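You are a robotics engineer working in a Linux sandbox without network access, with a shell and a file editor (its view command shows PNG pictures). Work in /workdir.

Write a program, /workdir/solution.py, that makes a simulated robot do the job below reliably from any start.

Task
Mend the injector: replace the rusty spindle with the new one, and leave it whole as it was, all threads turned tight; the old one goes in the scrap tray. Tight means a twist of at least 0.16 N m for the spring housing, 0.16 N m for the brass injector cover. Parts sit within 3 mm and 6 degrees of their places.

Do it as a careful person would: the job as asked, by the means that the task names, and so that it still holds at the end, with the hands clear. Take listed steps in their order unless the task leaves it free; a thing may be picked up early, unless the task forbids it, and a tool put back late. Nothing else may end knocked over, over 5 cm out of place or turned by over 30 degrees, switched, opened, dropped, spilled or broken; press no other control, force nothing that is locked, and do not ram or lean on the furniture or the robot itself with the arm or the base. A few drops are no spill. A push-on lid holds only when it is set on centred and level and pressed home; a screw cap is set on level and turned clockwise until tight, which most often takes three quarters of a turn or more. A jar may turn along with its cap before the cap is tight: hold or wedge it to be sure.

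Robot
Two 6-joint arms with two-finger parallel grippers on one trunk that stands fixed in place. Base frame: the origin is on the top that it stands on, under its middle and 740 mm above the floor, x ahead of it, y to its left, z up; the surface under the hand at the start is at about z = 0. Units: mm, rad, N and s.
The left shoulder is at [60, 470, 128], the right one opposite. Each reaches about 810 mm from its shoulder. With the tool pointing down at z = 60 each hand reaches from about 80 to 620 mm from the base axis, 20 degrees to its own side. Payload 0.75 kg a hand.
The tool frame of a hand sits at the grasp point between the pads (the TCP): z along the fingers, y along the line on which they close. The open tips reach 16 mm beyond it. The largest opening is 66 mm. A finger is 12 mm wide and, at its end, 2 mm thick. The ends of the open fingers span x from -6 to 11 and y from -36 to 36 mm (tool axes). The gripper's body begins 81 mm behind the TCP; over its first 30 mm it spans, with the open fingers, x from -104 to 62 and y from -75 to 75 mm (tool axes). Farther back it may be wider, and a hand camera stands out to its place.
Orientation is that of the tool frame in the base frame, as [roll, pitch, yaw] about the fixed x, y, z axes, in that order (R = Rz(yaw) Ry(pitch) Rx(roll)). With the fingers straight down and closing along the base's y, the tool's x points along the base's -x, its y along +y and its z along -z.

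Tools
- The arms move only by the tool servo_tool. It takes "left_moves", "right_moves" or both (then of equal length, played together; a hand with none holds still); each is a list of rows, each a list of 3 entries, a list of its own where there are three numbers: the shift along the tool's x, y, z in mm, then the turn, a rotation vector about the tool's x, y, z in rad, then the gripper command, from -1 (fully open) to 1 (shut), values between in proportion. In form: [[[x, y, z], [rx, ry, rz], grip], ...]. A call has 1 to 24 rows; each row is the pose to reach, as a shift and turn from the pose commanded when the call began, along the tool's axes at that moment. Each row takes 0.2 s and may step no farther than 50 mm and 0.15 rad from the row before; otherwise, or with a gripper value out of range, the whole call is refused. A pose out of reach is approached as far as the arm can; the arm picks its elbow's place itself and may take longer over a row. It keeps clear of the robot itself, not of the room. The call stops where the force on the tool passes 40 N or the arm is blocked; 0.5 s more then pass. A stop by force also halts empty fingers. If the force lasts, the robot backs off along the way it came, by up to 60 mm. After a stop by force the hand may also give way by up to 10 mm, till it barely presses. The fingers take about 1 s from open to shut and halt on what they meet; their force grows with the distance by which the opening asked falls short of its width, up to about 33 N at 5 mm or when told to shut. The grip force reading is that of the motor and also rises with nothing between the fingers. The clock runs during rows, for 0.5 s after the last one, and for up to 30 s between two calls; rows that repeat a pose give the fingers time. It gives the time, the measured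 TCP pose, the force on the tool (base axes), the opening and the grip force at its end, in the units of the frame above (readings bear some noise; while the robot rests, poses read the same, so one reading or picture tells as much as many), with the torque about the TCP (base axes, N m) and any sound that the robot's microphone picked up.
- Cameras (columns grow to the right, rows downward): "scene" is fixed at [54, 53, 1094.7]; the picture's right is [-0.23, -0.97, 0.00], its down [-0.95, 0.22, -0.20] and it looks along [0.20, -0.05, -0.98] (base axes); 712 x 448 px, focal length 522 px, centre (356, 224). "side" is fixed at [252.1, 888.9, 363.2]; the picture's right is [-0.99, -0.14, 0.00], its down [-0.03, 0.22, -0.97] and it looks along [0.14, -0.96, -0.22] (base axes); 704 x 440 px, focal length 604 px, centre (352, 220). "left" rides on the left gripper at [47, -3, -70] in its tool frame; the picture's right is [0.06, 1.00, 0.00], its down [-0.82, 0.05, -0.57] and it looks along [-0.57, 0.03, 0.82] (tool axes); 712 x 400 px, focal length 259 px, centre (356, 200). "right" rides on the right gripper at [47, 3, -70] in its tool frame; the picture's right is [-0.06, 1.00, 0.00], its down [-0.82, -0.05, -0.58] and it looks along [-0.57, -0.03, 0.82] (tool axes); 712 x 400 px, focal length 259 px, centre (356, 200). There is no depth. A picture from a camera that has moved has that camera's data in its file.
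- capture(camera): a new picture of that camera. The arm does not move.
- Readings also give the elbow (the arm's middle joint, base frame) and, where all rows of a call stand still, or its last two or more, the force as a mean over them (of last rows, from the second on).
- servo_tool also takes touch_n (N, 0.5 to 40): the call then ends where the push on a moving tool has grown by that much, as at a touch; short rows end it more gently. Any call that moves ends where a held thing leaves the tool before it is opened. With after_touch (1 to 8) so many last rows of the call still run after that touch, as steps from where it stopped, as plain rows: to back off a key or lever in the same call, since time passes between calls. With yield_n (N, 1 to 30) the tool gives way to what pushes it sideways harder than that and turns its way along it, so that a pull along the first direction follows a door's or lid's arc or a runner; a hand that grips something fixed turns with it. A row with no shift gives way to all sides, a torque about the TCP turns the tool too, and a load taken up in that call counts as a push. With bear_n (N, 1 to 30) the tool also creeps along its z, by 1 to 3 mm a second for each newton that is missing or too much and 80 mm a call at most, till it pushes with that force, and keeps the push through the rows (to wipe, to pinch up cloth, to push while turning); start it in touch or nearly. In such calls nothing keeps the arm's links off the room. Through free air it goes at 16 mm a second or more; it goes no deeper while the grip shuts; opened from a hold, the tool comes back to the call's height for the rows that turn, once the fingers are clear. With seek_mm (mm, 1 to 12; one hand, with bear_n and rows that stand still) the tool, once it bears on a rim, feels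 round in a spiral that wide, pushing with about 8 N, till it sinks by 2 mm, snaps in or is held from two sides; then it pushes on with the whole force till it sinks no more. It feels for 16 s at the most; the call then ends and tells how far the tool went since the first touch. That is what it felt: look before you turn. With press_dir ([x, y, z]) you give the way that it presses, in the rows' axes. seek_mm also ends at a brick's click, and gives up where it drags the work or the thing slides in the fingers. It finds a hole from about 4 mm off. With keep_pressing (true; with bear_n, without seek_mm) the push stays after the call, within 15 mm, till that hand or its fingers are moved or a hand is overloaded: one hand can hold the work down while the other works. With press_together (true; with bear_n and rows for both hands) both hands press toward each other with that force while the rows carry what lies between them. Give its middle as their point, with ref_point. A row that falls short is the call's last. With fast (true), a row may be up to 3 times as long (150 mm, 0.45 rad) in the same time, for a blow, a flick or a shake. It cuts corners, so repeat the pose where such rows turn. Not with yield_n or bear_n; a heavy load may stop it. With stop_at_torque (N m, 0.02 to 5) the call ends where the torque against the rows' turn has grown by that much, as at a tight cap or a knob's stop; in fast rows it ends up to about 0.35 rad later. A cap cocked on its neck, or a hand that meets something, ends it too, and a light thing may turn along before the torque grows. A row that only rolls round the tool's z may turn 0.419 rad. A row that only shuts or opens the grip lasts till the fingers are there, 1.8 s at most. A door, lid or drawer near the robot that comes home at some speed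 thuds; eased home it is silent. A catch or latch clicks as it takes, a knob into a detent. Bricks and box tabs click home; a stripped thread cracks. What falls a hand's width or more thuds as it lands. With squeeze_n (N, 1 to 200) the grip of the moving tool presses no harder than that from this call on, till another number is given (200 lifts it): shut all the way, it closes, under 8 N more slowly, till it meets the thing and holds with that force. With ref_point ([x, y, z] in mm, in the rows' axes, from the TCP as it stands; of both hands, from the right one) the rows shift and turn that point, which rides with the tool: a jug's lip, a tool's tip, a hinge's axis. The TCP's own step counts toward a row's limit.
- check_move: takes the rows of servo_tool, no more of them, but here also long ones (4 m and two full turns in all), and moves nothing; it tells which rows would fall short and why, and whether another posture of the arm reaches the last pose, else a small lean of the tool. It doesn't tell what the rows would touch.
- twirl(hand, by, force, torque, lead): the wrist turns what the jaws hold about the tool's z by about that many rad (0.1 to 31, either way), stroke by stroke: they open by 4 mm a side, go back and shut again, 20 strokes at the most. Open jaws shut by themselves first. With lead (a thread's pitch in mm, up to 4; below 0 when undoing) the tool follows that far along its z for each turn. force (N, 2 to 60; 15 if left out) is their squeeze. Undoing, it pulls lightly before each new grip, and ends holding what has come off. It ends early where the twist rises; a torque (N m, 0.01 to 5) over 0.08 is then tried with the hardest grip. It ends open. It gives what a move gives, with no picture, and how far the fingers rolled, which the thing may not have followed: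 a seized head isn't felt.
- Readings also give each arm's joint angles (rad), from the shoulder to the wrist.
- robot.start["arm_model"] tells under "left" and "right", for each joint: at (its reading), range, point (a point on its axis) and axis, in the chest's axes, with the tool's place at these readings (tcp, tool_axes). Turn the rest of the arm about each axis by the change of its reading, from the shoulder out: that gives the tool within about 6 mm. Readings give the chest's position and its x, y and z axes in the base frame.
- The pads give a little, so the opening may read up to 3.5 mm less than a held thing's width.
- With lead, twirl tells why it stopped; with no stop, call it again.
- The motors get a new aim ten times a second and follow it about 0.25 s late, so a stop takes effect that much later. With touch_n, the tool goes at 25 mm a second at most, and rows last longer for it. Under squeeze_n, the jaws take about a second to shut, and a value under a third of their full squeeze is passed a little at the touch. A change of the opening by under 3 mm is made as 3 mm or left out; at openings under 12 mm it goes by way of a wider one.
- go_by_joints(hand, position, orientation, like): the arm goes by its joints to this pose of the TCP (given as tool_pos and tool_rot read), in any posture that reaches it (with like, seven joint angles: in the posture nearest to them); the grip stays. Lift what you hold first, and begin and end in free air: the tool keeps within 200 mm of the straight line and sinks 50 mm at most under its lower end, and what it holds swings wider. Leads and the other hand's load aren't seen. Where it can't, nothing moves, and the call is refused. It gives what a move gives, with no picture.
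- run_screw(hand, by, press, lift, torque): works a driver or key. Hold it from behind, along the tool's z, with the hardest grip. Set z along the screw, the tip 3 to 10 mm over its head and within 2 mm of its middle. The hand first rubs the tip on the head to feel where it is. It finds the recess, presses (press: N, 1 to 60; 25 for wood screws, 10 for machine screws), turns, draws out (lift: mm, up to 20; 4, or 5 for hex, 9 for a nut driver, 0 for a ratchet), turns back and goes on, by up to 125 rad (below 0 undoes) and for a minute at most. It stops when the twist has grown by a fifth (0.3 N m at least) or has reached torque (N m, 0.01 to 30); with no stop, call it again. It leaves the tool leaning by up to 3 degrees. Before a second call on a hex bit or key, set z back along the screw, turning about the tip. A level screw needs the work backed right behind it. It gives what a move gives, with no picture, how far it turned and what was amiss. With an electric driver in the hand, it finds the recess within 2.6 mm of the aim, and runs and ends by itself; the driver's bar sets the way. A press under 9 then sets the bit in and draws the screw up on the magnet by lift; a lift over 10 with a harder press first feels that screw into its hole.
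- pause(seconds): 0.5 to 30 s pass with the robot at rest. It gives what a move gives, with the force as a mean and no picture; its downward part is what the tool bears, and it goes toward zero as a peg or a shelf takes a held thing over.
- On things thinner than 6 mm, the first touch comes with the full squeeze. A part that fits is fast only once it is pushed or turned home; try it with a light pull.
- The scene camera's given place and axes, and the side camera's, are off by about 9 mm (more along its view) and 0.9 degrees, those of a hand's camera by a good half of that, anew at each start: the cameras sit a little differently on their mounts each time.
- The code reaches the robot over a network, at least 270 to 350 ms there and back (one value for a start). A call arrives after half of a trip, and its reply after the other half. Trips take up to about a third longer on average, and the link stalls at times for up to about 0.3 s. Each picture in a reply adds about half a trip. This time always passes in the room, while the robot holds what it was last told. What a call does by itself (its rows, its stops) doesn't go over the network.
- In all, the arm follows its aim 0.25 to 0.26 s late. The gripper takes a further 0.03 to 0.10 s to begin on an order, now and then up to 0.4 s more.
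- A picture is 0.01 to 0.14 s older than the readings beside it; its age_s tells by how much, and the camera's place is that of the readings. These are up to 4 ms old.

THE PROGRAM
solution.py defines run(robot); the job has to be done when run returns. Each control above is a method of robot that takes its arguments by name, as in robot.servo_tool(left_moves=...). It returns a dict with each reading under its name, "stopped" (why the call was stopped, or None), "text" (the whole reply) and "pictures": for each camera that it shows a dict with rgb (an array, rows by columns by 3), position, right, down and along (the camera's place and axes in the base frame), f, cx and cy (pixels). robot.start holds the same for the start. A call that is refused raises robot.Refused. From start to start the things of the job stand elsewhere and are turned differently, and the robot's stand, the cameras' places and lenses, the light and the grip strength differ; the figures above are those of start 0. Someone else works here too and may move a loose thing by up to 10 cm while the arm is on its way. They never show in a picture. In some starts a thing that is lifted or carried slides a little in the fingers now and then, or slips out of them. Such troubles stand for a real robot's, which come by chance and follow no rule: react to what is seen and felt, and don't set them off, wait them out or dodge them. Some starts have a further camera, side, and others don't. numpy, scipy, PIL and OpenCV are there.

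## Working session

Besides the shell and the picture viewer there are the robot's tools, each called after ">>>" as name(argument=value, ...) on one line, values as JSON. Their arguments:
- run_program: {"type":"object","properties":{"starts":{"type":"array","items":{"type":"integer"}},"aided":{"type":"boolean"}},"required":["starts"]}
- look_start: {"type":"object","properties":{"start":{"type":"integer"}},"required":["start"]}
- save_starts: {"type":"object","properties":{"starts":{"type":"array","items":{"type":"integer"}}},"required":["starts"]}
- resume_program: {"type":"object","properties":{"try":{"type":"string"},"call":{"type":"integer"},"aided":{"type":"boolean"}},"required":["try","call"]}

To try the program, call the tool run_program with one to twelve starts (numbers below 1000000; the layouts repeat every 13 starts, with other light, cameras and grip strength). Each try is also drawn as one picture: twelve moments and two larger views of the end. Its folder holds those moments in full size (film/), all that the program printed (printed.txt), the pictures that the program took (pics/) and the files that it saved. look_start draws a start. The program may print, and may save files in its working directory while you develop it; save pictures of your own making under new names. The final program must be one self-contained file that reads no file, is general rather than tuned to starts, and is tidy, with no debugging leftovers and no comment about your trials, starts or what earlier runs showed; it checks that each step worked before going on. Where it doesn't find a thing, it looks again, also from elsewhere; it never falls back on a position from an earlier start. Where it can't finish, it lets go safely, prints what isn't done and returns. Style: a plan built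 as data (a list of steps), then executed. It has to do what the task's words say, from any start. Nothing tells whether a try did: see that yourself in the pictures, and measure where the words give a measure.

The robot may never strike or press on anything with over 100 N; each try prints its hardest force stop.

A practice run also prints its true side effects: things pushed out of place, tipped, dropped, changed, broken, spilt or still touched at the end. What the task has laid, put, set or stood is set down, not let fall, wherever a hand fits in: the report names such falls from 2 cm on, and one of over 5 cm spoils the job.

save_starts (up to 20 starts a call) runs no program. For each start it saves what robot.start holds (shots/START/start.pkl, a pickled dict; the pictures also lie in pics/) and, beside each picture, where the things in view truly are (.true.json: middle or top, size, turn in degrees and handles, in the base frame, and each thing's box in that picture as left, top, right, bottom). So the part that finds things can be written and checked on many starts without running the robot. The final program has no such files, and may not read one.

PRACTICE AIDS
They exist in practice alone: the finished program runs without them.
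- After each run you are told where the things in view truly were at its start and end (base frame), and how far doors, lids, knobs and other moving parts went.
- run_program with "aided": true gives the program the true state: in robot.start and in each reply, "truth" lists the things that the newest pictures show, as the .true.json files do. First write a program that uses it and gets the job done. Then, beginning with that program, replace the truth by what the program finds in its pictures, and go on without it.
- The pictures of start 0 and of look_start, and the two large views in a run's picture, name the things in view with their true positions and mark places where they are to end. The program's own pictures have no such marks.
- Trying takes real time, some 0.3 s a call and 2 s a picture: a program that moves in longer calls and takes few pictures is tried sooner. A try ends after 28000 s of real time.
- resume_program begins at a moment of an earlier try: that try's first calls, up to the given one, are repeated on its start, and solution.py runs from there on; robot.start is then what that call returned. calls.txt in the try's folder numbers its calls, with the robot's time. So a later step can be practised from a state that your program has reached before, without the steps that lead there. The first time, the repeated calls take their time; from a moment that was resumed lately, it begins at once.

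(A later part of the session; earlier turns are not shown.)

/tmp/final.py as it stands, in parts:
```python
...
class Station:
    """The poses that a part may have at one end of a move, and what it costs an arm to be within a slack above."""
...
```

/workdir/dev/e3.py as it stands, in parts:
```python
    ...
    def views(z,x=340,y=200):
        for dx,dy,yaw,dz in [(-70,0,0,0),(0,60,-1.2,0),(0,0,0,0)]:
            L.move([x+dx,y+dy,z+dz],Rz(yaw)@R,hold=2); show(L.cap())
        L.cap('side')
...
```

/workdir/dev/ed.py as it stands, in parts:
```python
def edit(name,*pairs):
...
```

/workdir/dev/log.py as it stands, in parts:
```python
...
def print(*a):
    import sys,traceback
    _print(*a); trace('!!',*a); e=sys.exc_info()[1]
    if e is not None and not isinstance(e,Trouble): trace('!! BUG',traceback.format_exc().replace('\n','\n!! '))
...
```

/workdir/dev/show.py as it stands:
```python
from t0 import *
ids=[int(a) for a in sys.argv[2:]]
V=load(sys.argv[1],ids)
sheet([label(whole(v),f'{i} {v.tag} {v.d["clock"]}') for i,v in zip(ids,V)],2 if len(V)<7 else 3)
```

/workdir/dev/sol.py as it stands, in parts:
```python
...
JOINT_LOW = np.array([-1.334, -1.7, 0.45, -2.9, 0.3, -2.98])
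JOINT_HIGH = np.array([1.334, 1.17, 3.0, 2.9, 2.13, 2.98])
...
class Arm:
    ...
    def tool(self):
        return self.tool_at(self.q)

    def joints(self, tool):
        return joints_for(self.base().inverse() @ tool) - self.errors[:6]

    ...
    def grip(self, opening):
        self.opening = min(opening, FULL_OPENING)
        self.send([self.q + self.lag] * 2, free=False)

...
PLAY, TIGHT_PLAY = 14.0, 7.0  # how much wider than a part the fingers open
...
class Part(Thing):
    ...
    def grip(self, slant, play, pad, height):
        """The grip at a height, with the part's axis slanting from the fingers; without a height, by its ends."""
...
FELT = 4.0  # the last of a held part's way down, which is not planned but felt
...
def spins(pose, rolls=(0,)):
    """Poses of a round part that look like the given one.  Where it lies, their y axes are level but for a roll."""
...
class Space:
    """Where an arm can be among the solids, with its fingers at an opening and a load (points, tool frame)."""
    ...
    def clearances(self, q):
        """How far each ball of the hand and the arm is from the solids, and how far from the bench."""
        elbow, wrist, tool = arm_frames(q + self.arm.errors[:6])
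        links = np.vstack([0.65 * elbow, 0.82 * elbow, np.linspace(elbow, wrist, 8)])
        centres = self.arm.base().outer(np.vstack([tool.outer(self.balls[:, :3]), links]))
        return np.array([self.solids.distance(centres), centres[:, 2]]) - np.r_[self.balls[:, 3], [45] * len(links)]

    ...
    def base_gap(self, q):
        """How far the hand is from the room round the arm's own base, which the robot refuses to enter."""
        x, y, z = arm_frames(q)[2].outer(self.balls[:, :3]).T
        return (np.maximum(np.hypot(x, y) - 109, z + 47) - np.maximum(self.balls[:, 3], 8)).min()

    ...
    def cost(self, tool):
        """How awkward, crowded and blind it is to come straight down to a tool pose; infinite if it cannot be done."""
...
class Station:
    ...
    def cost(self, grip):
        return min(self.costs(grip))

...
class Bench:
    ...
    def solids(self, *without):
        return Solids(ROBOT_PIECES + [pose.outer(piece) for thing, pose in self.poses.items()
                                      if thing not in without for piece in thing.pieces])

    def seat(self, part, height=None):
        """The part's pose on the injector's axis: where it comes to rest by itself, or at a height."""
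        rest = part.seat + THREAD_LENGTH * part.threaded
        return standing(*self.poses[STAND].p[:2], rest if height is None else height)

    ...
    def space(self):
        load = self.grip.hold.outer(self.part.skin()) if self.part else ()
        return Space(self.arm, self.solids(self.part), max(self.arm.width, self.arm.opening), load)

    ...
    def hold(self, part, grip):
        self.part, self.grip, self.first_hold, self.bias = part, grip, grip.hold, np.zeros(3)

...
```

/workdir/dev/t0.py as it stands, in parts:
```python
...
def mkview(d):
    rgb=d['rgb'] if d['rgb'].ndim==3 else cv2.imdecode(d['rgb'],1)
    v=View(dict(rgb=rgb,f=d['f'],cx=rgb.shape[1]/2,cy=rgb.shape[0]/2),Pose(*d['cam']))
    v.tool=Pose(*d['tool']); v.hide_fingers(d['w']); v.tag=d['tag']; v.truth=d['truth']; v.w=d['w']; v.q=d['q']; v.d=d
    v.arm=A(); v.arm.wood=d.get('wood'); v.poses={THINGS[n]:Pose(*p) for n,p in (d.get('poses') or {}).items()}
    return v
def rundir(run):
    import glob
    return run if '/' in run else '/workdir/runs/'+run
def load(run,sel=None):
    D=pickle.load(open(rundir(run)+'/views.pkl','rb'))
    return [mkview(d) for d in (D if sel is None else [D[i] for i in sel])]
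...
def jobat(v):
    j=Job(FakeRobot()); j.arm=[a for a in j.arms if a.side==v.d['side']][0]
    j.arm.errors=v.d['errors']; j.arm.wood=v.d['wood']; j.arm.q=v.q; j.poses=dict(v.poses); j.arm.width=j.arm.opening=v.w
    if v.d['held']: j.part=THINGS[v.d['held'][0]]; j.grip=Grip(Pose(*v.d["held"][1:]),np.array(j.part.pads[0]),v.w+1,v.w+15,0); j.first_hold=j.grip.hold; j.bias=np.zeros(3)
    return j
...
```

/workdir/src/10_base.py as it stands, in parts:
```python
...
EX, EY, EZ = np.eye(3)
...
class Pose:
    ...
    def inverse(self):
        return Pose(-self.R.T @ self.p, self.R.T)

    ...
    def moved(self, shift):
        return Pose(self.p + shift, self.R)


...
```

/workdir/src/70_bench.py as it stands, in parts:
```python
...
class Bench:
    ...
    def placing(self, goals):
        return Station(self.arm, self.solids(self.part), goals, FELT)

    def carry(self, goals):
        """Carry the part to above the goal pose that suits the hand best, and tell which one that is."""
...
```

```bash
cd /workdir; awk '/^== fit the cover 0/,0' runs/039_start115/log.txt | cut -c1-220 | head -150
```

```text
== fit the cover 0 1305.30
   [view 153]
   [view 154]
   [view 155]
refit brass injector cover [294.12 340.3    0.02] [-0.28 -0.07  0.08] 0.66 676
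notice leaflet 0.92 82
notice scrap tray 0.00 0
notice brass injector cover 0.66 676
notice spindle block 0.71 24
notice rusty spindle 0.00 0
  way left 0.25 0.03 [-0.51 -0.13  2.3  -0.01  0.99  0.03]
   [view 156]
refit brass injector cover [294.51 340.47  -0.07] [ 0.39  0.16 -0.08] 0.76 226
   [view 157]
refit brass injector cover [294.68 340.43  -0.08] [ 0.17 -0.04 -0.02] 0.71 219
closed brass injector cover 47.60 | true [ 50. 140.  40.] tilt 0
   [view 158]
measure brass injector cover [-0.76 -0.07 63.3 ] [-0.02 -0.39  0.  ] [0.74, 0.74, 0.74, 0.74, 0.74, 0.74] 159
bias brass injector cover [ 0.14 -0.01 -0.27] [-0.46  0.81 -0.6 ]
   ~reply 1341.70 stopped in row 11 (left hand): the held thing left the tool; the commanded pose is now the measured one ['stopped in row 11 (left hand): the held thing left the tool; the commanded pose is now the measu
!! Trouble in the step 'fit the cover': the left arm was stopped: stopped in row 11 (left hand): the held thing left the tool; the commanded pose is now the measured one
== fit the cover 1 1341.70
   [view 159]
   [view 160]
   [view 161]
   [view 162]
notice leaflet 0.91 207
notice scrap tray 0.80 196
notice spindle block 0.66 57
notice rusty spindle 0.40 343
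search brass injector cover [([184.0, 403.0, 24.0], 0.7, 0.66), ([183.0, 402.0, 24.0], 0.69, 0.65), ([184.0, 403.0, 24.0], 0.7, 0.66)]
knurl 0.02 0.15
   [view 163]
   [view 164]
   [view 165]
   [view 166]
search brass injector cover [([184.0, 403.0, 24.0], 0.59, 0.56), ([183.0, 402.0, 24.0], 0.56, 0.54), ([184.0, 402.0, 24.0], 0.68, 0.65)]
knurl 0.37 0.03
relay brass injector cover left [314.99 365.95  24.  ] [-0.5   0.87  0.  ] 114.89
   [view 167]
   [view 168]
   [view 169]
refit brass injector cover [210.33 432.48  22.87] [ 0.23  0.08 -0.64] 0.65 570
notice leaflet 0.84 72
notice scrap tray 0.77 28
notice spindle block 0.83 67
notice rusty spindle 0.43 51
notice brass injector cover 0.65 570
  way left 36.08 35.16 [-0.14  0.18  2.34 -0.19  1.43 -1.04]
   [view 170]
refit brass injector cover [209.47 433.02  23.  ] [-0.86  0.54  0.13] 0.76 132
!! Trouble in the step 'fit the cover': the left arm fell short
== fit the cover 2 1447.10
relay brass injector cover left [314.99 365.95  24.  ] [-0.5   0.87  0.  ] 122.00
   [view 171]
   [view 172]
   [view 173]
refit brass injector cover [210.23 432.67  22.59] [ 0.77 -0.34 -0.41] 0.65 566
notice leaflet 0.85 76
notice scrap tray 0.73 34
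notice spindle block 0.82 68
notice rusty spindle 0.34 54
notice brass injector cover 0.65 566
  way left 36.08 41.40 [-0.14  0.18  2.34 -0.19  1.43 -1.03]
   [view 174]
refit brass injector cover [209.01 433.65  22.72] [-1.23  0.97  0.13] 0.76 134
!! Trouble in the step 'fit the cover': the left arm fell short
== fit the cover 3 1515.20
relay brass injector cover left [274.99 370.59  24.  ] [0. 1. 0.] 127.14
   [view 175]
   [view 176]
   [view 177]
refit brass injector cover [209.82 432.99  23.  ] [ 0.81 -0.66  0.28] 0.66 569
notice leaflet 0.83 77
notice scrap tray 0.73 38
notice spindle block 0.81 72
notice rusty spindle 0.37 42
notice brass injector cover 0.66 569
  way left 42.08 40.38 [-0.16  0.16  2.35 -0.2   1.43  2.09]
   [view 178]
refit brass injector cover [209.44 431.94  22.87] [-0.37 -1.05 -0.14] 0.74 171
!! Trouble in the step 'fit the cover': the left arm fell short
== fit the cover 4 1573.20
relay brass injector cover left [274.99 370.59  24.  ] [0. 1. 0.] 130.70
   [view 179]
   [view 180]
   [view 181]
refit brass injector cover [210.1  432.77  22.23] [ 0.66  0.83 -0.63] 0.67 565
notice leaflet 0.85 74
notice scrap tray 0.77 34
notice spindle block 0.78 75
notice rusty spindle 0.37 55
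notice brass injector cover 0.67 567
  way left 42.08 46.00 [-0.15  0.17  2.35 -0.21  1.44  2.1 ]
   [view 182]
refit brass injector cover [208.95 431.46  22.22] [-1.15 -1.31 -0.02] 0.69 183
!! Trouble in the step 'fit the cover': the left arm fell short
== fit the cover 5 1636.30
relay brass injector cover left [314.99 365.95  24.  ] [-0.5   0.87  0.  ] 140.33
   [view 183]
   [view 184]
   [view 185]
refit brass injector cover [209.95 432.66  23.37] [1.   1.19 1.15] 0.66 570
notice leaflet 0.87 74
notice scrap tray 0.74 39
notice spindle block 0.79 85
notice rusty spindle 0.37 45
notice brass injector cover 0.66 571
  way left 36.08 59.65 [-0.14  0.17  2.35 -0.19  1.43 -1.05]
   [view 186]
refit brass injector cover [209.42 433.05  23.49] [-0.53  0.39  0.12] 0.76 135
!! Trouble in the step 'fit the cover': the left arm fell short
== fit the cover 6 1697.00
relay brass injector cover left [274.99 370.59  24.  ] [0. 1. 0.] 147.18
   [view 187]
   [view 188]
   [view 189]
refit brass injector cover [209.72 432.8   23.21] [ 0.3  -0.25 -0.28] 0.66 568
notice leaflet 0.85 76
notice scrap tray 0.72 42
notice spindle block 0.82 77
notice rusty spindle 0.46 44
notice brass injector cover 0.65 568
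  way left 42.08 62.29 [-0.16  0.16  2.35 -0.2   1.43  2.09]
   [view 190]
refit brass injector cover [209.46 432.2   23.02] [-0.27 -0.6  -0.19] 0.71 170
   [view 191]
refit brass injector cover [205.06 433.71  22.78] [-4.4   1.51 -0.24] 0.64 227
!! Trouble in the step 'fit the cover': the fingers cannot get round the brass injector cover
== fit the cover 7 1765.40
!! Trouble in the step 'fit the cover': the brass injector cover is out of reach
== fit the cover 8 1770.10
   [view 192]
   [view 193]
   [view 194]
   [view 195]
notice leaflet 0.88 156
notice scrap tray 0.81 84
notice spindle block 0.84 34
notice rusty spindle 0.29 130
search rusty spindle [([373.0, -168.0, 9.0], 0.53, 0.4), ([344.0, -56.0, 11.0], 0.43, 0.37), ([371.0, -174.0, 11.0], 0.38, 0.27)]
search brass injector cover [([183.0, 402.0, 23.0], 0.64, 0.61), ([183.0, 402.0, 24.0], 0.64, 0.61), ([183.0, 402.0, 24.0], 0.67, 0.64)]
knurl 0.18 0.02
   [view 196]
   [view 197]
   [view 198]
   [view 199]
search brass injector cover [([184.0, 402.0, 24.0], 0.57, 0.54), ([183.0, 401.0, 24.0], 0.66, 0.63), ([183.0, 401.0, 24.0], 0.66, 0.63)]
knurl 0.36 0.03
!! Trouble in the step 'fit the cover': the brass injector cover is out of reach
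```

View /workdir/runs/039_start115/film.png

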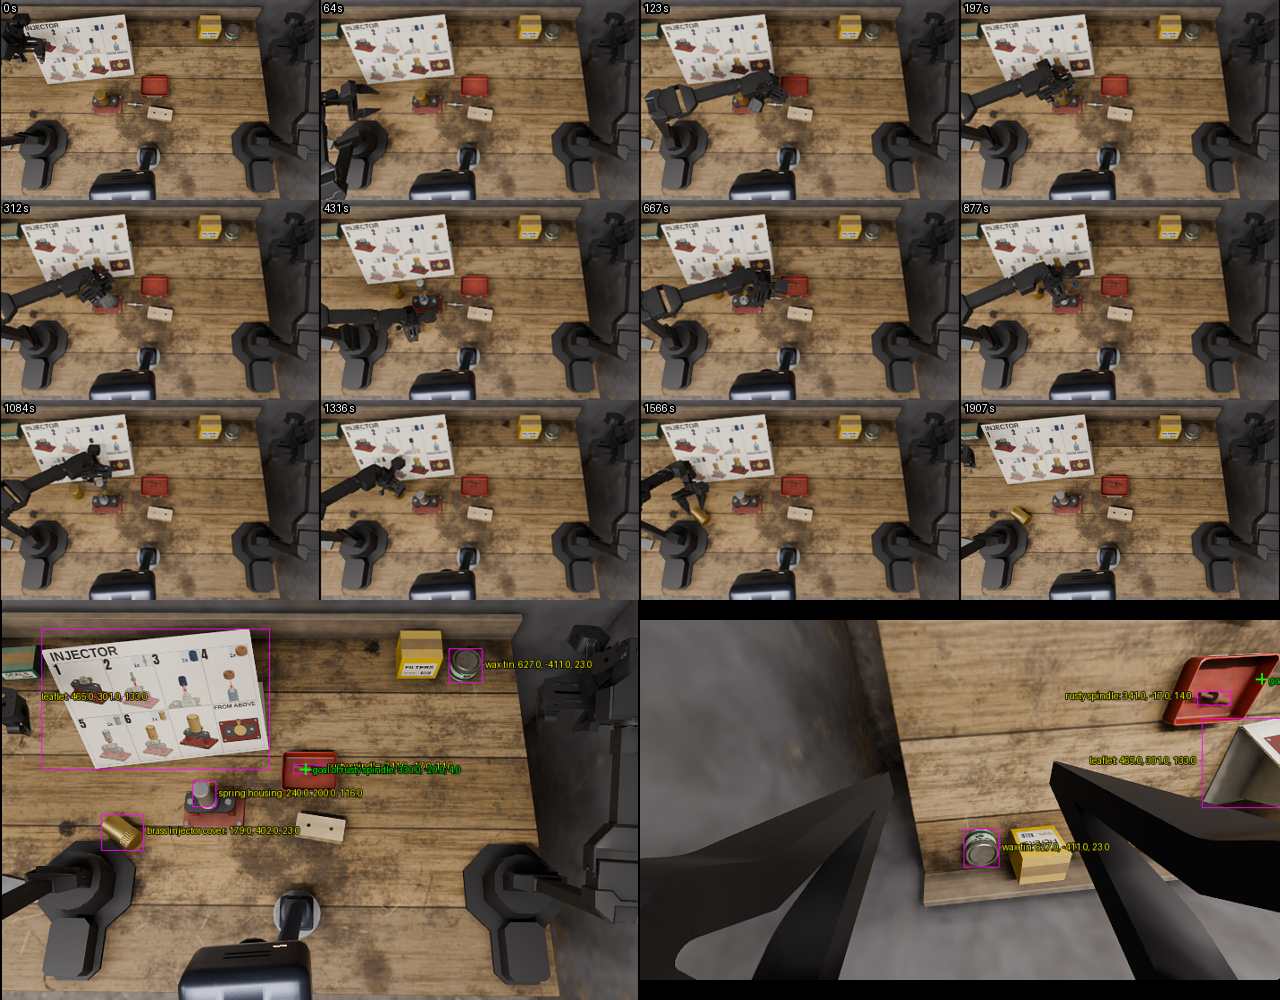

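```bash
cd /workdir; ls runs/039_start115; wc -l runs/039_start115/calls.txt; awk '$0 ~ /14[0-4][0-9]\./' runs/039_start115/calls.txt | cut -c1-260 | tail -22; python3 dev/show.py 039_start115 167 168 169 170 190 191
```

```text
calls.txt
film
film.png
log.txt
pics
printed.txt
solution.py
views.pkl
851 runs/039_start115/calls.txt
661 1412.2 s servo_tool
662 1414.7 s servo_tool
663 1415.0 s capture
664 1418.8 s servo_tool
665 1422.3 s servo_tool
666 1422.6 s capture
667 1427.2 s servo_tool
668 1427.6 s capture
669 1432.8 s servo_tool
670 1434.2 s servo_tool
671 1436.8 s servo_tool
672 1437.1 s capture
673 1438.3 s servo_tool
674 1439.5 s servo_tool
675 1440.8 s servo_tool
676 1442.0 s servo_tool
677 1443.2 s servo_tool
678 1444.5 s servo_tool
679 1445.8 s servo_tool
680 1447.1 s servo_tool
681 1448.4 s servo_tool
```

View /workdir/m0.png

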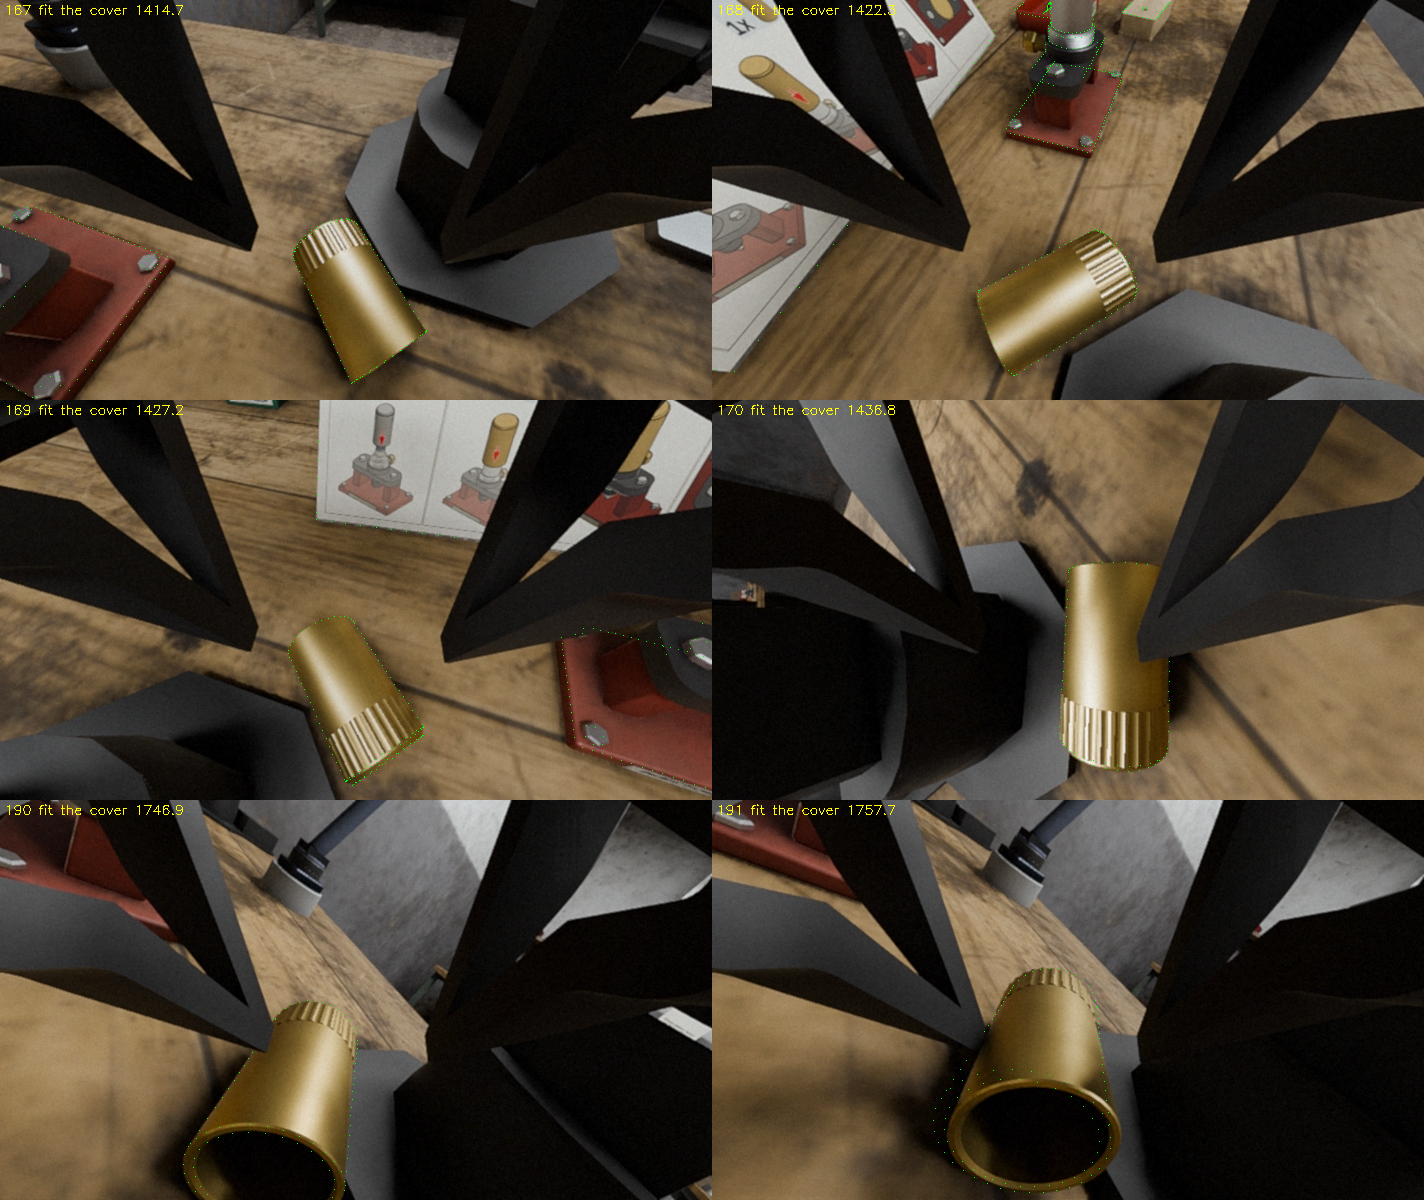

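```bash
cd /workdir; for r in 102 115; do awk '/^== lay the new/,/^== unscrew the cover/' runs/039_start$r/log.txt | grep -v "notice\|\[view" | cut -c1-200;  awk '/^== fit the new spindle 0/,/^== fit the spring 0/' runs/039_start$r/log.txt | grep -v "notice\|\[view" | cut -c1-200; done
```

```text
== lay the new spindle ready 0 92.10
refit new spindle [244.07  32.82  15.39] [ 0.64 -0.08  0.12] 0.61 950
== unscrew the cover and set it aside 0 123.40
== fit the new spindle 0 617.40
refit new spindle [244.07  32.87  15.81] [-0.01  0.04  0.42] 0.64 951
  way left 6.00 6.34 [-1.05  0.33  1.88 -0.18  0.79  0.76]
refit new spindle [243.67  33.41  15.88] [-0.39  0.55  0.07] 0.60 328
refit new spindle [244.07  33.88  15.94] [0.4  0.47 0.06] 0.68 313
closed new spindle 8.80 | true [   3. -131.   10.] tilt 98
measure new spindle [-51.75   0.74  14.93] [-0.04 -1.59 -0.53] [0.66, 0.66, 0.66, 0.66, 0.66, 0.66] 165
bias new spindle [-0.65  0.02  0.92] [-1.3   0.82  0.43]
measure new spindle [-51.34   0.88  14.2 ] [-0.01 -0.19 -0.14] [0.72, 0.72, 0.71, 0.72, 0.72, 0.71] 171
!! Trouble in the step 'fit the new spindle': the hand has no room to place the new spindle
== fit the new spindle 1 672.30
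measure new spindle [-51.41   0.88  14.28] [ 0.   -0.01  0.01] [0.72, 0.72, 0.72, 0.72, 0.72, 0.72] 171
down new spindle [ 0.03 -2.38  1.04] | true [ -20. -132.   10.] tilt 98
refit new spindle [225.43  31.35  16.27] [-0.51 -0.18 -0.  ] 0.58 338
refit new spindle [225.93  31.    15.43] [ 0.5  -0.35 -0.84] 0.61 948
  way left 6.00 6.81 [-1.12  0.3   1.93 -0.14  0.75  0.57]
refit new spindle [225.27  31.45  15.49] [-0.66  0.44  0.06] 0.65 327
refit new spindle [225.64  31.59  15.54] [0.37 0.15 0.05] 0.69 313
closed new spindle 8.80 | true [ -18. -132.   10.] tilt 98
measure new spindle [-51.7    0.63  13.83] [-0.03 -1.51 -0.44] [0.62, 0.62, 0.61, 0.62, 0.62, 0.62] 166
bias new spindle [-0.42  0.02  0.58] [-1.56  0.06 -0.24]
measure new spindle [-51.82   0.73  13.51] [-0.01 -0.54 -0.08] [0.71, 0.71, 0.71, 0.71, 0.71, 0.71] 168
!! Trouble in the step 'fit the new spindle': the hand has no room to place the new spindle
== fit the new spindle 2 751.00
measure new spindle [-51.52   1.06  13.56] [-0.    0.49 -0.18] [0.62, 0.62, 0.5, 0.62, 0.62, 0.62] 179
down new spindle [ 2.16 -0.1   1.21] | true [ 102. -101.   10.] tilt 99
refit new spindle [380.18  81.82  16.26] [ 0.   -0.7  -0.01] 0.64 339
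refit new spindle [380.69  81.29  15.91] [ 0.51 -0.53 -0.35] 0.58 948
  way left 6.00 6.43 [-0.96  0.38  1.8   0.13  0.79 -0.5 ]
refit new spindle [380.35  81.45  16.01] [-0.34  0.16  0.1 ] 0.69 328
refit new spindle [380.24  81.62  16.12] [-0.11  0.16  0.11] 0.71 316
closed new spindle 8.80 | true [ 102. -101.   10.] tilt 98
measure new spindle [-50.33   0.58  14.39] [-0.02  0.08 -0.22] [0.63, 0.63, 0.63, 0.63, 0.63, 0.63] 168
bias new spindle [ 0.48 -0.02 -0.65] [1.49 0.8  0.08]
measure new spindle [-51.29   0.7   15.1 ] [-0.01 -0.67 -0.06] [0.65, 0.65, 0.42, 0.65, 0.65, 0.65] 175
measure new spindle [-50.89   0.3   14.89] [0.02 0.24 0.23] [0.62, 0.62, 0.62, 0.62, 0.62, 0.62] 163
measure new spindle [-50.8    0.55  15.62] [-0.01  0.61 -0.23] [0.71, 0.71, 0.71, 0.71, 0.71, 0.71] 162
aligned new spindle [-0.28 -0.17 33.68] | true [  0.   0. 136.] tilt 1
  want 81.00 [-0.22 -0.4  79.91]
  want 71.00 [-1.27 -0.06 68.16]
measure new spindle [-49.66   0.22  15.71] [0.01 1.59 0.09] [0.66, 0.66, 0.67, 0.66, 0.67, 0.66] 112
inserted new spindle [ 0.15 -1.32  0.55] [-0.01  0.03  1.  ] | true [  0.  -1. 102.] tilt 0
refit new spindle [245.85 200.37  63.94] [ 0.   -0.39 -0.06] 0.71 785
== fit the spring 0 892.30
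== lay the new spindle ready 0 90.70
refit new spindle [243.52  32.72  15.47] [ 0.32 -0.13 -0.81] 0.61 959
== unscrew the cover and set it aside 0 122.70
== fit the new spindle 0 610.80
refit new spindle [243.58  32.49  15.08] [ 0.07 -0.23 -0.39] 0.62 949
  way left 6.00 6.40 [-1.06  0.33  1.87 -0.17  0.8   0.75]
refit new spindle [243.48  32.79  15.15] [-0.11  0.3   0.07] 0.58 330
refit new spindle [243.7   33.07  15.22] [0.22 0.28 0.07] 0.65 322
closed new spindle 9.00 | true [   2. -131.   11.] tilt 98
measure new spindle [-51.19  -0.68  13.31] [ 0.02 -1.6   0.27] [0.65, 0.65, 0.65, 0.65, 0.65, 0.65] 137
bias new spindle [-0.31  0.02  0.41] [-0.66 -1.34  0.23]
measure new spindle [-51.03   0.16  13.12] [-0.03 -0.15 -0.8 ] [0.73, 0.73, 0.73, 0.73, 0.73, 0.73] 138
!! Trouble in the step 'fit the new spindle': the hand has no room to place the new spindle
== fit the new spindle 1 667.40
measure new spindle [-51.11   0.23  13.13] [-0.   -0.17 -0.03] [0.73, 0.73, 0.73, 0.72, 0.72, 0.73] 137
down new spindle [-0.17 -1.12 -0.36] | true [ -21. -132.   10.] tilt 98
refit new spindle [224.99  30.56  16.27] [ 0.18 -1.85 -0.  ] 0.60 338
refit new spindle [225.16  30.42  15.09] [ 0.17 -0.14 -1.18] 0.59 947
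  way left 6.00 6.85 [-1.13  0.3   1.93 -0.14  0.75  0.55]
refit new spindle [224.9   30.94  15.15] [-0.26  0.52  0.07] 0.64 330
refit new spindle [224.93  30.86  15.16] [ 0.04 -0.08  0.01] 0.70 324
closed new spindle 9.00 | true [ -21. -133.   10.] tilt 98
measure new spindle [-50.38  -0.34  14.35] [-0.01 -1.53 -0.12] [0.65, 0.65, 0.65, 0.65, 0.65, 0.56] 140
bias new spindle [ 0.18 -0.01 -0.24] [ 0.57 -0.85  0.09]
measure new spindle [-50.58   0.3   14.69] [-0.03 -0.2  -0.57] [0.69, 0.69, 0.69, 0.69, 0.69, 0.69] 139
!! Trouble in the step 'fit the new spindle': the hand has no room to place the new spindle
== fit the new spindle 2 741.70
measure new spindle [-50.49   0.77  14.65] [-0.01  0.18 -0.29] [0.71, 0.71, 0.71, 0.7, 0.71, 0.71] 135
down new spindle [2.58 0.22 0.04] | true [ 102. -101.   10.] tilt 98
refit new spindle [380.63  80.51  16.27] [ 0.94 -1.7  -0.  ] 0.67 339
refit new spindle [381.13  80.18  16.  ] [ 0.5  -0.33 -0.26] 0.59 952
  way left 6.00 6.16 [-0.96  0.39  1.79  0.12  0.8  -0.51]
refit new spindle [380.85  80.62  16.06] [-0.28  0.44  0.06] 0.68 330
refit new spindle [380.93  80.6   16.11] [ 0.08 -0.02  0.05] 0.72 320
closed new spindle 9.00 | true [ 103. -103.   10.] tilt 98
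measure new spindle [-49.53   0.6   15.67] [-0.07  0.37 -0.92] [0.66, 0.66, 0.66, 0.66, 0.66, 0.48] 140
bias new spindle [ 0.16 -0.01 -0.23] [ 0.56 -0.27  0.08]
measure new spindle [-49.9    0.73  15.88] [-0.01 -0.56  0.01] [0.67, 0.67, 0.67, 0.67, 0.67, 0.67] 137
measure new spindle [-49.5    0.35  15.71] [0.02 0.42 0.25] [0.61, 0.61, 0.61, 0.61, 0.62, 0.61] 138
measure new spindle [-49.58   0.01  16.24] [0.02 0.14 0.24] [0.66, 0.66, 0.66, 0.66, 0.66, 0.66] 140
aligned new spindle [-0.44 -0.34 33.88] | true [ -1.   0. 135.] tilt 1
  want 81.00 [ 0.42  0.45 80.41]
  want 71.00 [ 0.3  -0.33 71.62]
measure new spindle [-49.71  -1.06  15.27] [ 0.06 -1.11  0.87] [0.72, 0.72, 0.72, 0.72, 0.72, 0.72] 114
inserted new spindle [0.72 0.68 0.13] [-0.01 -0.01  1.  ] | true [  0.   0. 102.] tilt 0
refit new spindle [244.97 199.74  63.97] [-0.38 -0.58 -0.03] 0.66 784
== fit the spring 0 882.70
```

```bash
cd /workdir/dev; cat > t36.py <<'EOF'
from t0 import *
sol.trace=lambda *a:None
run=sys.argv[1]
D=pickle.load(open(rundir(run)+'/views.pkl','rb'))
ids=[i for i,d in enumerate(D) if d['tag']=='fit the new spindle' and d['held']]
print(ids)
def why(space,tool):
    out=[]
    for rise in (0,20,45,90):
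        q=space.arm.joints(tool.moved(EZ*rise)); c=space.clearances(q)
        out.append((rise,round(float(np.minimum(q-JOINT_LOW,JOINT_HIGH-q).min()),3),int(np.minimum(q-JOINT_LOW,JOINT_HIGH-q).argmin()),round(float(c.min()),1),int(c.min(0).argmin()),round(float(space.base_gap(q)),1)))
    return out
for i in ids[:3]+ids[-4:-3]:
    v=mkview(D[i]); j=jobat(v); part=j.part
    j.grip=replace(j.grip,opening=9.8+PLAY)
    goals=spins(j.seat(part)); sp=Space(j.arm,j.solids(part),j.grip.opening)
    print(i,j.grip.hold.p,j.grip.hold.axis)
    R=[]
    for k,g in enumerate(goals):
        t=g.moved(FELT*EZ)@j.grip.hold.inverse(); w=why(sp,t)
        R.append((min(min(x[1]*100,x[3],x[5]+2) for x in w),k,sp.cost(t),w))
    for r in sorted(R,reverse=True)[:3]: print('   ',r)
EOF
python3 t36.py 039_start102
```

```text
[80, 81, 82, 89, 90, 91, 98, 99, 100, 101, 102]
80 [-50.86   0.    15.32] [ 1.    0.   -0.07]
    (3.9, 7, np.float64(5.998470073222137), [(0, 0.149, 2, 3.9, 177, 7.8), (20, 0.157, 2, 15.4, 192, 25.8), (45, 0.178, 2, 9.0, 192, 28.2), (90, 0.247, 2, 28.7, 177, 35.2)])
    (-2.7, 9, inf, [(0, 0.058, 0, 2.8, 191, 5.3), (20, 0.057, 0, -2.7, 192, 17.3), (45, 0.055, 0, 0.1, 192, 17.3), (90, 0.052, 0, 12.7, 183, 34.2)])
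    (-7.3, 6, inf, [(0, 0.315, 2, -7.3, 177, 40.1), (20, 0.321, 2, -7.3, 177, 40.1), (45, 0.337, 2, -7.3, 177, 52.7), (90, 0.393, 2, 17.0, 177, 58.2)])
81 [-51.1    0.72  14.01] [ 1.   -0.01 -0.04]
    (0.0, 7, np.float64(18.63195303725741), [(0, 0.148, 2, 0.0, 178, 2.1), (20, 0.153, 2, 13.9, 191, 21.1), (45, 0.172, 2, 10.2, 192, 30.2), (90, 0.236, 2, 26.6, 177, 30.5)])
    (-4.6, 9, inf, [(0, 0.058, 0, -1.5, 191, 1.6), (20, 0.056, 0, -1.2, 192, 18.7), (45, 0.055, 0, -4.6, 192, 18.7), (90, 0.052, 0, 12.2, 183, 29.7)])
    (-8.4, 8, inf, [(0, -0.024, 3, -1.9, 191, 0.9), (20, -0.014, 3, -8.4, 192, 18.5), (45, 0.011, 3, -4.8, 192, 18.6), (90, 0.097, 3, 4.8, 183, 30.2)])
82 [-51.34   0.88  14.2 ] [ 1.   -0.01 -0.04]
    (-0.2, 7, inf, [(0, 0.148, 2, -0.2, 178, 1.6), (20, 0.152, 2, 13.6, 191, 20.8), (45, 0.17, 2, 10.2, 192, 30.2), (90, 0.234, 2, 26.4, 177, 30.2)])
    (-5.0, 9, inf, [(0, 0.056, 0, -1.5, 191, 1.1), (20, 0.055, 0, -1.4, 192, 18.5), (45, 0.053, 0, -5.0, 192, 18.5), (90, 0.051, 0, 11.9, 183, 29.5)])
    (-8.6, 8, inf, [(0, -0.024, 3, -2.3, 191, 0.6), (20, -0.014, 3, -8.6, 192, 18.4), (45, 0.011, 3, -5.1, 192, 18.5), (90, 0.096, 3, 4.5, 183, 29.9)])
99 [-50.82   0.59  15.04] [ 1.   -0.   -0.07]
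    (4.0, 7, np.float64(5.555543919563295), [(0, 0.151, 2, 4.0, 178, 8.0), (20, 0.159, 2, 15.8, 192, 26.0), (45, 0.18, 2, 9.4, 192, 28.8), (90, 0.249, 2, 27.9, 177, 35.3)])
    (-2.6, 9, inf, [(0, 0.062, 0, 3.0, 191, 5.5), (20, 0.06, 0, -2.6, 192, 17.4), (45, 0.059, 0, 0.3, 192, 17.4), (90, 0.056, 0, 12.8, 183, 34.3)])
    (-8.1, 6, inf, [(0, 0.316, 2, -8.1, 177, 40.5), (20, 0.322, 2, -8.1, 177, 40.5), (45, 0.339, 2, -8.1, 177, 52.9), (90, 0.395, 2, 17.2, 177, 58.9)])
```

```bash
cd /workdir; cat > dev/e_tmp.py <<'EOF'
from ed import edit
edit('70_bench.py',
"""        return Station(self.arm, self.solids(self.part), goals, FELT)

""",
"""        \"\"\"The station for the held part.  If that has shifted in the fingers, more of its way is left to be felt.\"\"\"
        planned, eased = (Station(self.arm, self.solids(self.part), goals, slack) for slack in (FELT, 2 * FELT))
        return planned if planned.cost(self.grip) < np.inf else eased

""")
EOF
cd dev && python3 e_tmp.py && ./build.sh log.py && python3 final.py /tmp/final.py
```

```text
unused def run
1903 lines
```

>>> run_program(starts=[109,111,112,113,114,116,123,128,141], aided=true)

```text
start 109: the program ran to its end; ended at 1364 s after 630 calls; force stops 0; side effects: none; picture: runs/040_start109/film.png
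truly, at the start (base frame, mm): new spindle middle [173.0, 71.0, 38.0], turned -168.0 degrees; brass injector cover middle [240.0, 200.0, 114.0], turned -90.0 degrees; scrap tray top [330.0, -20.0, 4.0], turned -90.0 degrees; leaflet middle [478.0, 310.0, 133.0], turned -77.0 degrees; wax tin middle [627.0, -411.0, 23.0], turned -83.0 degrees
truly, at the end (base frame, mm): new spindle middle [240.0, 200.0, 102.0], turned -110.0 degrees; brass injector cover middle [240.0, 200.0, 114.0], turned -63.0 degrees; rusty spindle middle [327.0, -18.0, 14.0], turned -40.0 degrees; scrap tray top [330.0, -20.0, 4.0], turned -90.0 degrees; leaflet middle [478.0, 310.0, 133.0], turned -77.0 degrees; wax tin middle [627.0, -411.0, 23.0], turned -83.0 degrees
The injector is mended.

start 111: the program ran to its end; ended at 1322 s after 642 calls; force stops 0; side effects: none; picture: runs/040_start111/film.png
truly, at the start (base frame, mm): new spindle middle [191.0, 186.0, 38.0], turned 100.0 degrees; brass injector cover middle [140.0, 200.0, 114.0], turned -90.0 degrees; scrap tray top [230.0, -20.0, 4.0], turned -90.0 degrees; leaflet middle [470.0, 165.0, 133.0], turned -87.0 degrees; wax tin middle [527.0, -411.0, 23.0], turned -83.0 degrees; carton middle [540.0, -290.0, 45.0], turned -90.0 degrees
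truly, at the end (base frame, mm): new spindle middle [140.0, 200.0, 102.0], turned 102.0 degrees; brass injector cover middle [140.0, 200.0, 114.0], turned -64.0 degrees; rusty spindle middle [234.0, -14.0, 14.0], turned -152.0 degrees; scrap tray top [230.0, -20.0, 4.0], turned -90.0 degrees; wax tin middle [527.0, -411.0, 23.0], turned -83.0 degrees; carton middle [540.0, -290.0, 45.0], turned -90.0 degrees
The injector is mended.

start 112: the program ran to its end; ended at 1355 s after 652 calls; force stops 0; side effects: none; picture: runs/040_start112/film.png
truly, at the start (base frame, mm): new spindle middle [134.0, 44.0, 38.0], turned 53.0 degrees; brass injector cover middle [190.0, 200.0, 114.0], turned -90.0 degrees; scrap tray top [280.0, -20.0, 4.0], turned -90.0 degrees; leaflet middle [408.0, 287.0, 133.0], turned -95.0 degrees; wax tin middle [577.0, -411.0, 23.0], turned -83.0 degrees; carton middle [590.0, -290.0, 45.0], turned -90.0 degrees
truly, at the end (base frame, mm): new spindle middle [190.0, 200.0, 102.0], turned 135.0 degrees; brass injector cover middle [190.0, 200.0, 114.0], turned -71.0 degrees; rusty spindle middle [282.0, -14.0, 14.0], turned -173.0 degrees; scrap tray top [280.0, -20.0, 4.0], turned -90.0 degrees; leaflet middle [408.0, 287.0, 133.0], turned -95.0 degrees; wax tin middle [577.0, -411.0, 23.0], turned -83.0 degrees; carton middle [590.0, -290.0, 45.0], turned -90.0 degrees
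The injector is mended.

start 113: the program ran to its end; ended at 1319 s after 636 calls; force stops 0; side effects: none; picture: runs/040_start113/film.png
truly, at the start (base frame, mm): new spindle middle [134.0, 45.0, 38.0], turned -152.0 degrees; brass injector cover middle [240.0, 200.0, 114.0], turned -90.0 degrees; scrap tray top [330.0, -20.0, 4.0], turned -90.0 degrees; leaflet middle [454.0, 294.0, 133.0], turned -79.0 degrees; wax tin middle [627.0, -411.0, 23.0], turned -83.0 degrees
truly, at the end (base frame, mm): new spindle middle [240.0, 200.0, 102.0], turned -77.0 degrees; brass injector cover middle [240.0, 200.0, 114.0], turned -61.0 degrees; rusty spindle middle [319.0, -20.0, 14.0], turned -114.0 degrees; scrap tray top [330.0, -20.0, 4.0], turned -90.0 degrees; leaflet middle [454.0, 294.0, 133.0], turned -79.0 degrees; wax tin middle [627.0, -411.0, 23.0], turned -83.0 degrees
The injector is mended.

start 114: the program ran to its end; ended at 1361 s after 660 calls; force stops 0; side effects: none; picture: runs/040_start114/film.png
truly, at the start (base frame, mm): new spindle middle [184.0, 276.0, 38.0], turned 72.0 degrees; brass injector cover middle [190.0, 200.0, 114.0], turned -90.0 degrees; scrap tray top [280.0, -20.0, 4.0], turned -90.0 degrees; leaflet middle [531.0, 187.0, 133.0], turned -83.0 degrees; wax tin middle [577.0, -411.0, 23.0], turned -83.0 degrees; carton middle [590.0, -290.0, 45.0], turned -90.0 degrees
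truly, at the end (base frame, mm): new spindle middle [190.0, 200.0, 102.0], turned 88.0 degrees; brass injector cover middle [190.0, 200.0, 114.0], turned -51.0 degrees; rusty spindle middle [278.0, -17.0, 14.0], turned -162.0 degrees; scrap tray top [280.0, -20.0, 4.0], turned -90.0 degrees; wax tin middle [577.0, -411.0, 23.0], turned -83.0 degrees; carton middle [590.0, -290.0, 45.0], turned -90.0 degrees
The injector is mended.

start 116: the program ran to its end; ended at 1517 s after 709 calls; force stops 0; side effects: none; picture: runs/040_start116/film.png
truly, at the start (base frame, mm): new spindle middle [146.0, 56.0, 10.0], turned -104.0 degrees; brass injector cover middle [340.0, 200.0, 114.0], turned -90.0 degrees; scrap tray top [430.0, -20.0, 4.0], turned -90.0 degrees; leaflet middle [633.0, 289.0, 133.0], turned -74.0 degrees
truly, at the end (base frame, mm): new spindle middle [340.0, 200.0, 102.0], turned -36.0 degrees; brass injector cover middle [340.0, 200.0, 114.0], turned -63.0 degrees; rusty spindle middle [426.0, -12.0, 14.0], turned -15.0 degrees; scrap tray top [430.0, -20.0, 4.0], turned -90.0 degrees; steel wear strip middle [163.0, 680.0, 6.0], turned -102.0 degrees
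The injector is mended.

start 123: the program ran to its end; ended at 1425 s after 649 calls; force stops 0; side effects: none; picture: runs/040_start123/film.png
truly, at the start (base frame, mm): new spindle middle [96.0, -139.0, 10.0], turned 114.0 degrees; brass injector cover middle [240.0, 200.0, 114.0], turned -90.0 degrees; scrap tray top [315.0, 52.0, 4.0], turned 72.0 degrees; leaflet middle [552.0, 183.0, 133.0], turned -85.0 degrees
truly, at the end (base frame, mm): new spindle middle [240.0, 200.0, 102.0], turned -116.0 degrees; brass injector cover middle [240.0, 200.0, 114.0], turned -51.0 degrees; rusty spindle middle [321.0, 56.0, 14.0], turned -42.0 degrees; scrap tray top [315.0, 52.0, 4.0], turned 72.0 degrees
The injector is mended.

start 128: the program ran to its end; ended at 1392 s after 646 calls; force stops 0; side effects: none; picture: runs/040_start128/film.png
truly, at the start (base frame, mm): new spindle middle [242.0, 69.0, 10.0], turned 172.0 degrees; brass injector cover middle [240.0, 200.0, 114.0], turned -90.0 degrees; scrap tray top [330.0, -20.0, 4.0], turned -90.0 degrees; leaflet middle [465.0, 301.0, 133.0], turned -83.0 degrees; wax tin middle [627.0, -411.0, 23.0], turned -83.0 degrees
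truly, at the end (base frame, mm): new spindle middle [240.0, 200.0, 102.0], turned 27.0 degrees; brass injector cover middle [240.0, 200.0, 114.0], turned -66.0 degrees; rusty spindle middle [321.0, -11.0, 14.0], turned -31.0 degrees; scrap tray top [330.0, -20.0, 4.0], turned -90.0 degrees; leaflet middle [465.0, 301.0, 133.0], turned -83.0 degrees; wax tin middle [627.0, -411.0, 23.0], turned -83.0 degrees
The injector is mended.

start 141: the program ran to its end; ended at 1503 s after 686 calls; force stops 0; side effects: none; picture: runs/040_start141/film.png
truly, at the start (base frame, mm): new spindle middle [242.0, 69.0, 10.0], turned 172.0 degrees; brass injector cover middle [240.0, 200.0, 114.0], turned -90.0 degrees; scrap tray top [330.0, -20.0, 4.0], turned -90.0 degrees; leaflet middle [465.0, 301.0, 133.0], turned -83.0 degrees; wax tin middle [627.0, -411.0, 23.0], turned -83.0 degrees
truly, at the end (base frame, mm): new spindle middle [240.0, 200.0, 102.0], turned -2.0 degrees; brass injector cover middle [240.0, 200.0, 114.0], turned -61.0 degrees; rusty spindle middle [329.0, -21.0, 14.0], turned -53.0 degrees; scrap tray top [330.0, -20.0, 4.0], turned -90.0 degrees; leaflet middle [465.0, 301.0, 133.0], turned -83.0 degrees; wax tin middle [627.0, -411.0, 23.0], turned -83.0 degrees
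Trouble in the step 'fit the new spindle': the left arm was stopped: stopped in row 10 (left hand): the held thing left the tool; the commanded pose is now the measured one
The injector is mended.
```

```bash
cd /workdir/dev; for f in t[0-9]*.py x*.py; do echo "$f: $(wc -l < $f) $(grep -c 'random' $f) $(head -1 $f | cut -c1-110)"; done
```

```text
t0.py: 49 0 import sys,pickle,time,numpy as np,cv2
t1.py: 16 0 from t0 import *
t10.py: 9 0 from t0 import *
t11.py: 8 0 from t0 import *
t12.py: 29 0 import resource,time
t13.py: 24 0 from t0 import *
t14.py: 18 0 from t0 import *
t15.py: 22 0 from t0 import *
t16.py: 14 0 from t0 import *
t17.py: 18 0 from t0 import *
t2.py: 40 0 from t0 import *
t20.py: 10 0 from t0 import *
t21.py: 10 0 from t0 import *
t22.py: 18 0 from t0 import *
t23.py: 47 1 from t0 import *
t24.py: 25 2 from t0 import *
t25.py: 11 0 from t0 import *
t26.py: 4 0 from t0 import *
t27.py: 8 0 from t0 import *
t28.py: 52 0 from t0 import *
t29.py: 5 0 from t0 import *
t3.py: 7 0 from t2 import *
t30.py: 21 0 from t0 import *
t31.py: 19 0 from t0 import *
t32.py: 11 0 from t0 import *
t33.py: 16 0 from t0 import *
t34.py: 12 0 import pickle,glob,os,numpy as np
t35.py: 30 0 # search on the first sweep after each loss
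t36.py: 22 0 from t0 import *
t4.py: 14 0 from shapes0 import *
t5.py: 41 0 from t0 import *
t6.py: 31 0 from shapes0 import *
t7.py: 24 0 from shapes0 import *
t8.py: 20 0 from t0 import *
t9.py: 31 0 from t0 import *
x1.py: 35 1 VIEWS=[]
x2.py: 108 0 COVER=Shape('brass injector cover',[(0,78,24),(78,80,22)],[(0,0,0,24),(0,0,78,24),(0,0,80,22)])
x3.py: 18 0 FAN=[(-0.25,-0.3,1.55,0,1.9,0),(-0.7,-0.6,1.75,0,2.0,0),(-1.3,-0.35,1.6,0,2.1,0),(-1.35,-0.05,1.3,0,1.9,-1.0),
x4.py: 14 0 
x5.py: 21 1 import re
xh.py: 25 0 
```

```bash
cd /workdir; cat > dev/t37.py <<'EOF'
import json,glob
for s in range(13):
    T={}
    for f in glob.glob(f'/workdir/shots/{s}/**/*.true.json',recursive=True):
        d=json.load(open(f)); d=d if isinstance(d,list) else d.get('things',d)
        for t in d:
            T[t['name']+('' if 'centre' in t else '^')+(str(t.get('size')) if t['name']=='carton' else '')]=t
    print(s,'; '.join(f"{n[:14]} {[round(x) for x in t.get('centre',t.get('top',[]))]} {t.get('turn',t.get('yaw'))}" for n,t in sorted(T.items())))
print(t)
EOF
python3 dev/t37.py; ls shots
```

```text
0 brass injector [340, 200, 114] -90.0; leaflet [664, 179, 133] -107.0; new spindle [286, 129, 38] 158.0; scrap tray^ [430, -20, 4] -90.0
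1 brass injector [240, 200, 114] -90.0; leaflet [450, 304, 133] -76.0; new spindle [268, 126, 38] -62.0; scrap tray^ [330, -20, 4] -90.0; wax tin [627, -411, 23] -83.0
2 brass injector [140, 200, 114] -90.0; carton[100.0,  [540, -290, 45] -90.0; leaflet [436, 284, 133] -82.0; new spindle [109, 123, 38] 124.0; scrap tray^ [230, -20, 4] -90.0; wax tin [527, -411, 23] -83.0
3 brass injector [140, 150, 114] -90.0; carton[100.0,  [540, -340, 45] -90.0; leaflet [386, 277, 133] -105.0; new spindle [156, 72, 38] 33.0; scrap tray^ [230, -70, 4] -90.0; wax tin [527, -461, 23] -83.0
4 brass injector [140, 200, 114] -90.0; carton[100.0,  [540, -290, 45] -90.0; leaflet [320, 292, 133] -78.0; new spindle [142, 124, 38] -27.0; scrap tray^ [230, -20, 4] -90.0; wax tin [527, -411, 23] -83.0
5 brass injector [240, 200, 114] -90.0; leaflet [478, 310, 133] -77.0; new spindle [173, 71, 38] -168.0; scrap tray^ [330, -20, 4] -90.0; wax tin [627, -411, 23] -83.0
6 brass injector [240, 200, 114] -90.0; leaflet [552, 183, 133] -85.0; new spindle [96, -139, 10] 114.0; scrap tray^ [315, 52, 4] 72.0
7 brass injector [140, 200, 114] -90.0; carton[100.0,  [540, -290, 45] -90.0; leaflet [470, 165, 133] -87.0; new spindle [191, 186, 38] 100.0; scrap tray^ [230, -20, 4] -90.0; wax tin [527, -411, 23] -83.0
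8 brass injector [190, 200, 114] -90.0; carton[100.0,  [590, -290, 45] -90.0; leaflet [408, 287, 133] -95.0; new spindle [134, 44, 38] 53.0; scrap tray^ [280, -20, 4] -90.0; spindle block [97, 66, 15] -78.0; wax tin [577, -411, 23] -83.0
9 brass injector [240, 200, 114] -90.0; leaflet [454, 294, 133] -79.0; new spindle [134, 45, 38] -152.0; scrap tray^ [330, -20, 4] -90.0; wax tin [627, -411, 23] -83.0
10 brass injector [190, 200, 114] -90.0; carton[100.0,  [590, -290, 45] -90.0; leaflet [531, 187, 133] -83.0; new spindle [184, 276, 38] 72.0; scrap tray^ [280, -20, 4] -90.0; wax tin [577, -411, 23] -83.0
11 brass injector [240, 200, 114] -90.0; leaflet [465, 301, 133] -83.0; new spindle [242, 69, 10] 172.0; scrap tray^ [330, -20, 4] -90.0; wax tin [627, -411, 23] -83.0
12 brass injector [340, 200, 114] -90.0; leaflet [633, 289, 133] -74.0; new spindle [146, 56, 10] -104.0; scrap tray^ [430, -20, 4] -90.0; spindle block [244, 43, 15] -102.0
{'name': 'leaflet', 'centre': [633.0, 289.0, 133.0], 'size': [420.0, 193.0, 265.0], 'yaw': -74.0, 'tilt': 0, 'foot_top_z': [0.0, 265.0], 'box': [211, 199, 483, 400]}
0
1
10
11
12
13
14
15
16
17
18
19
2
3
4
5
6
7
8
9
```

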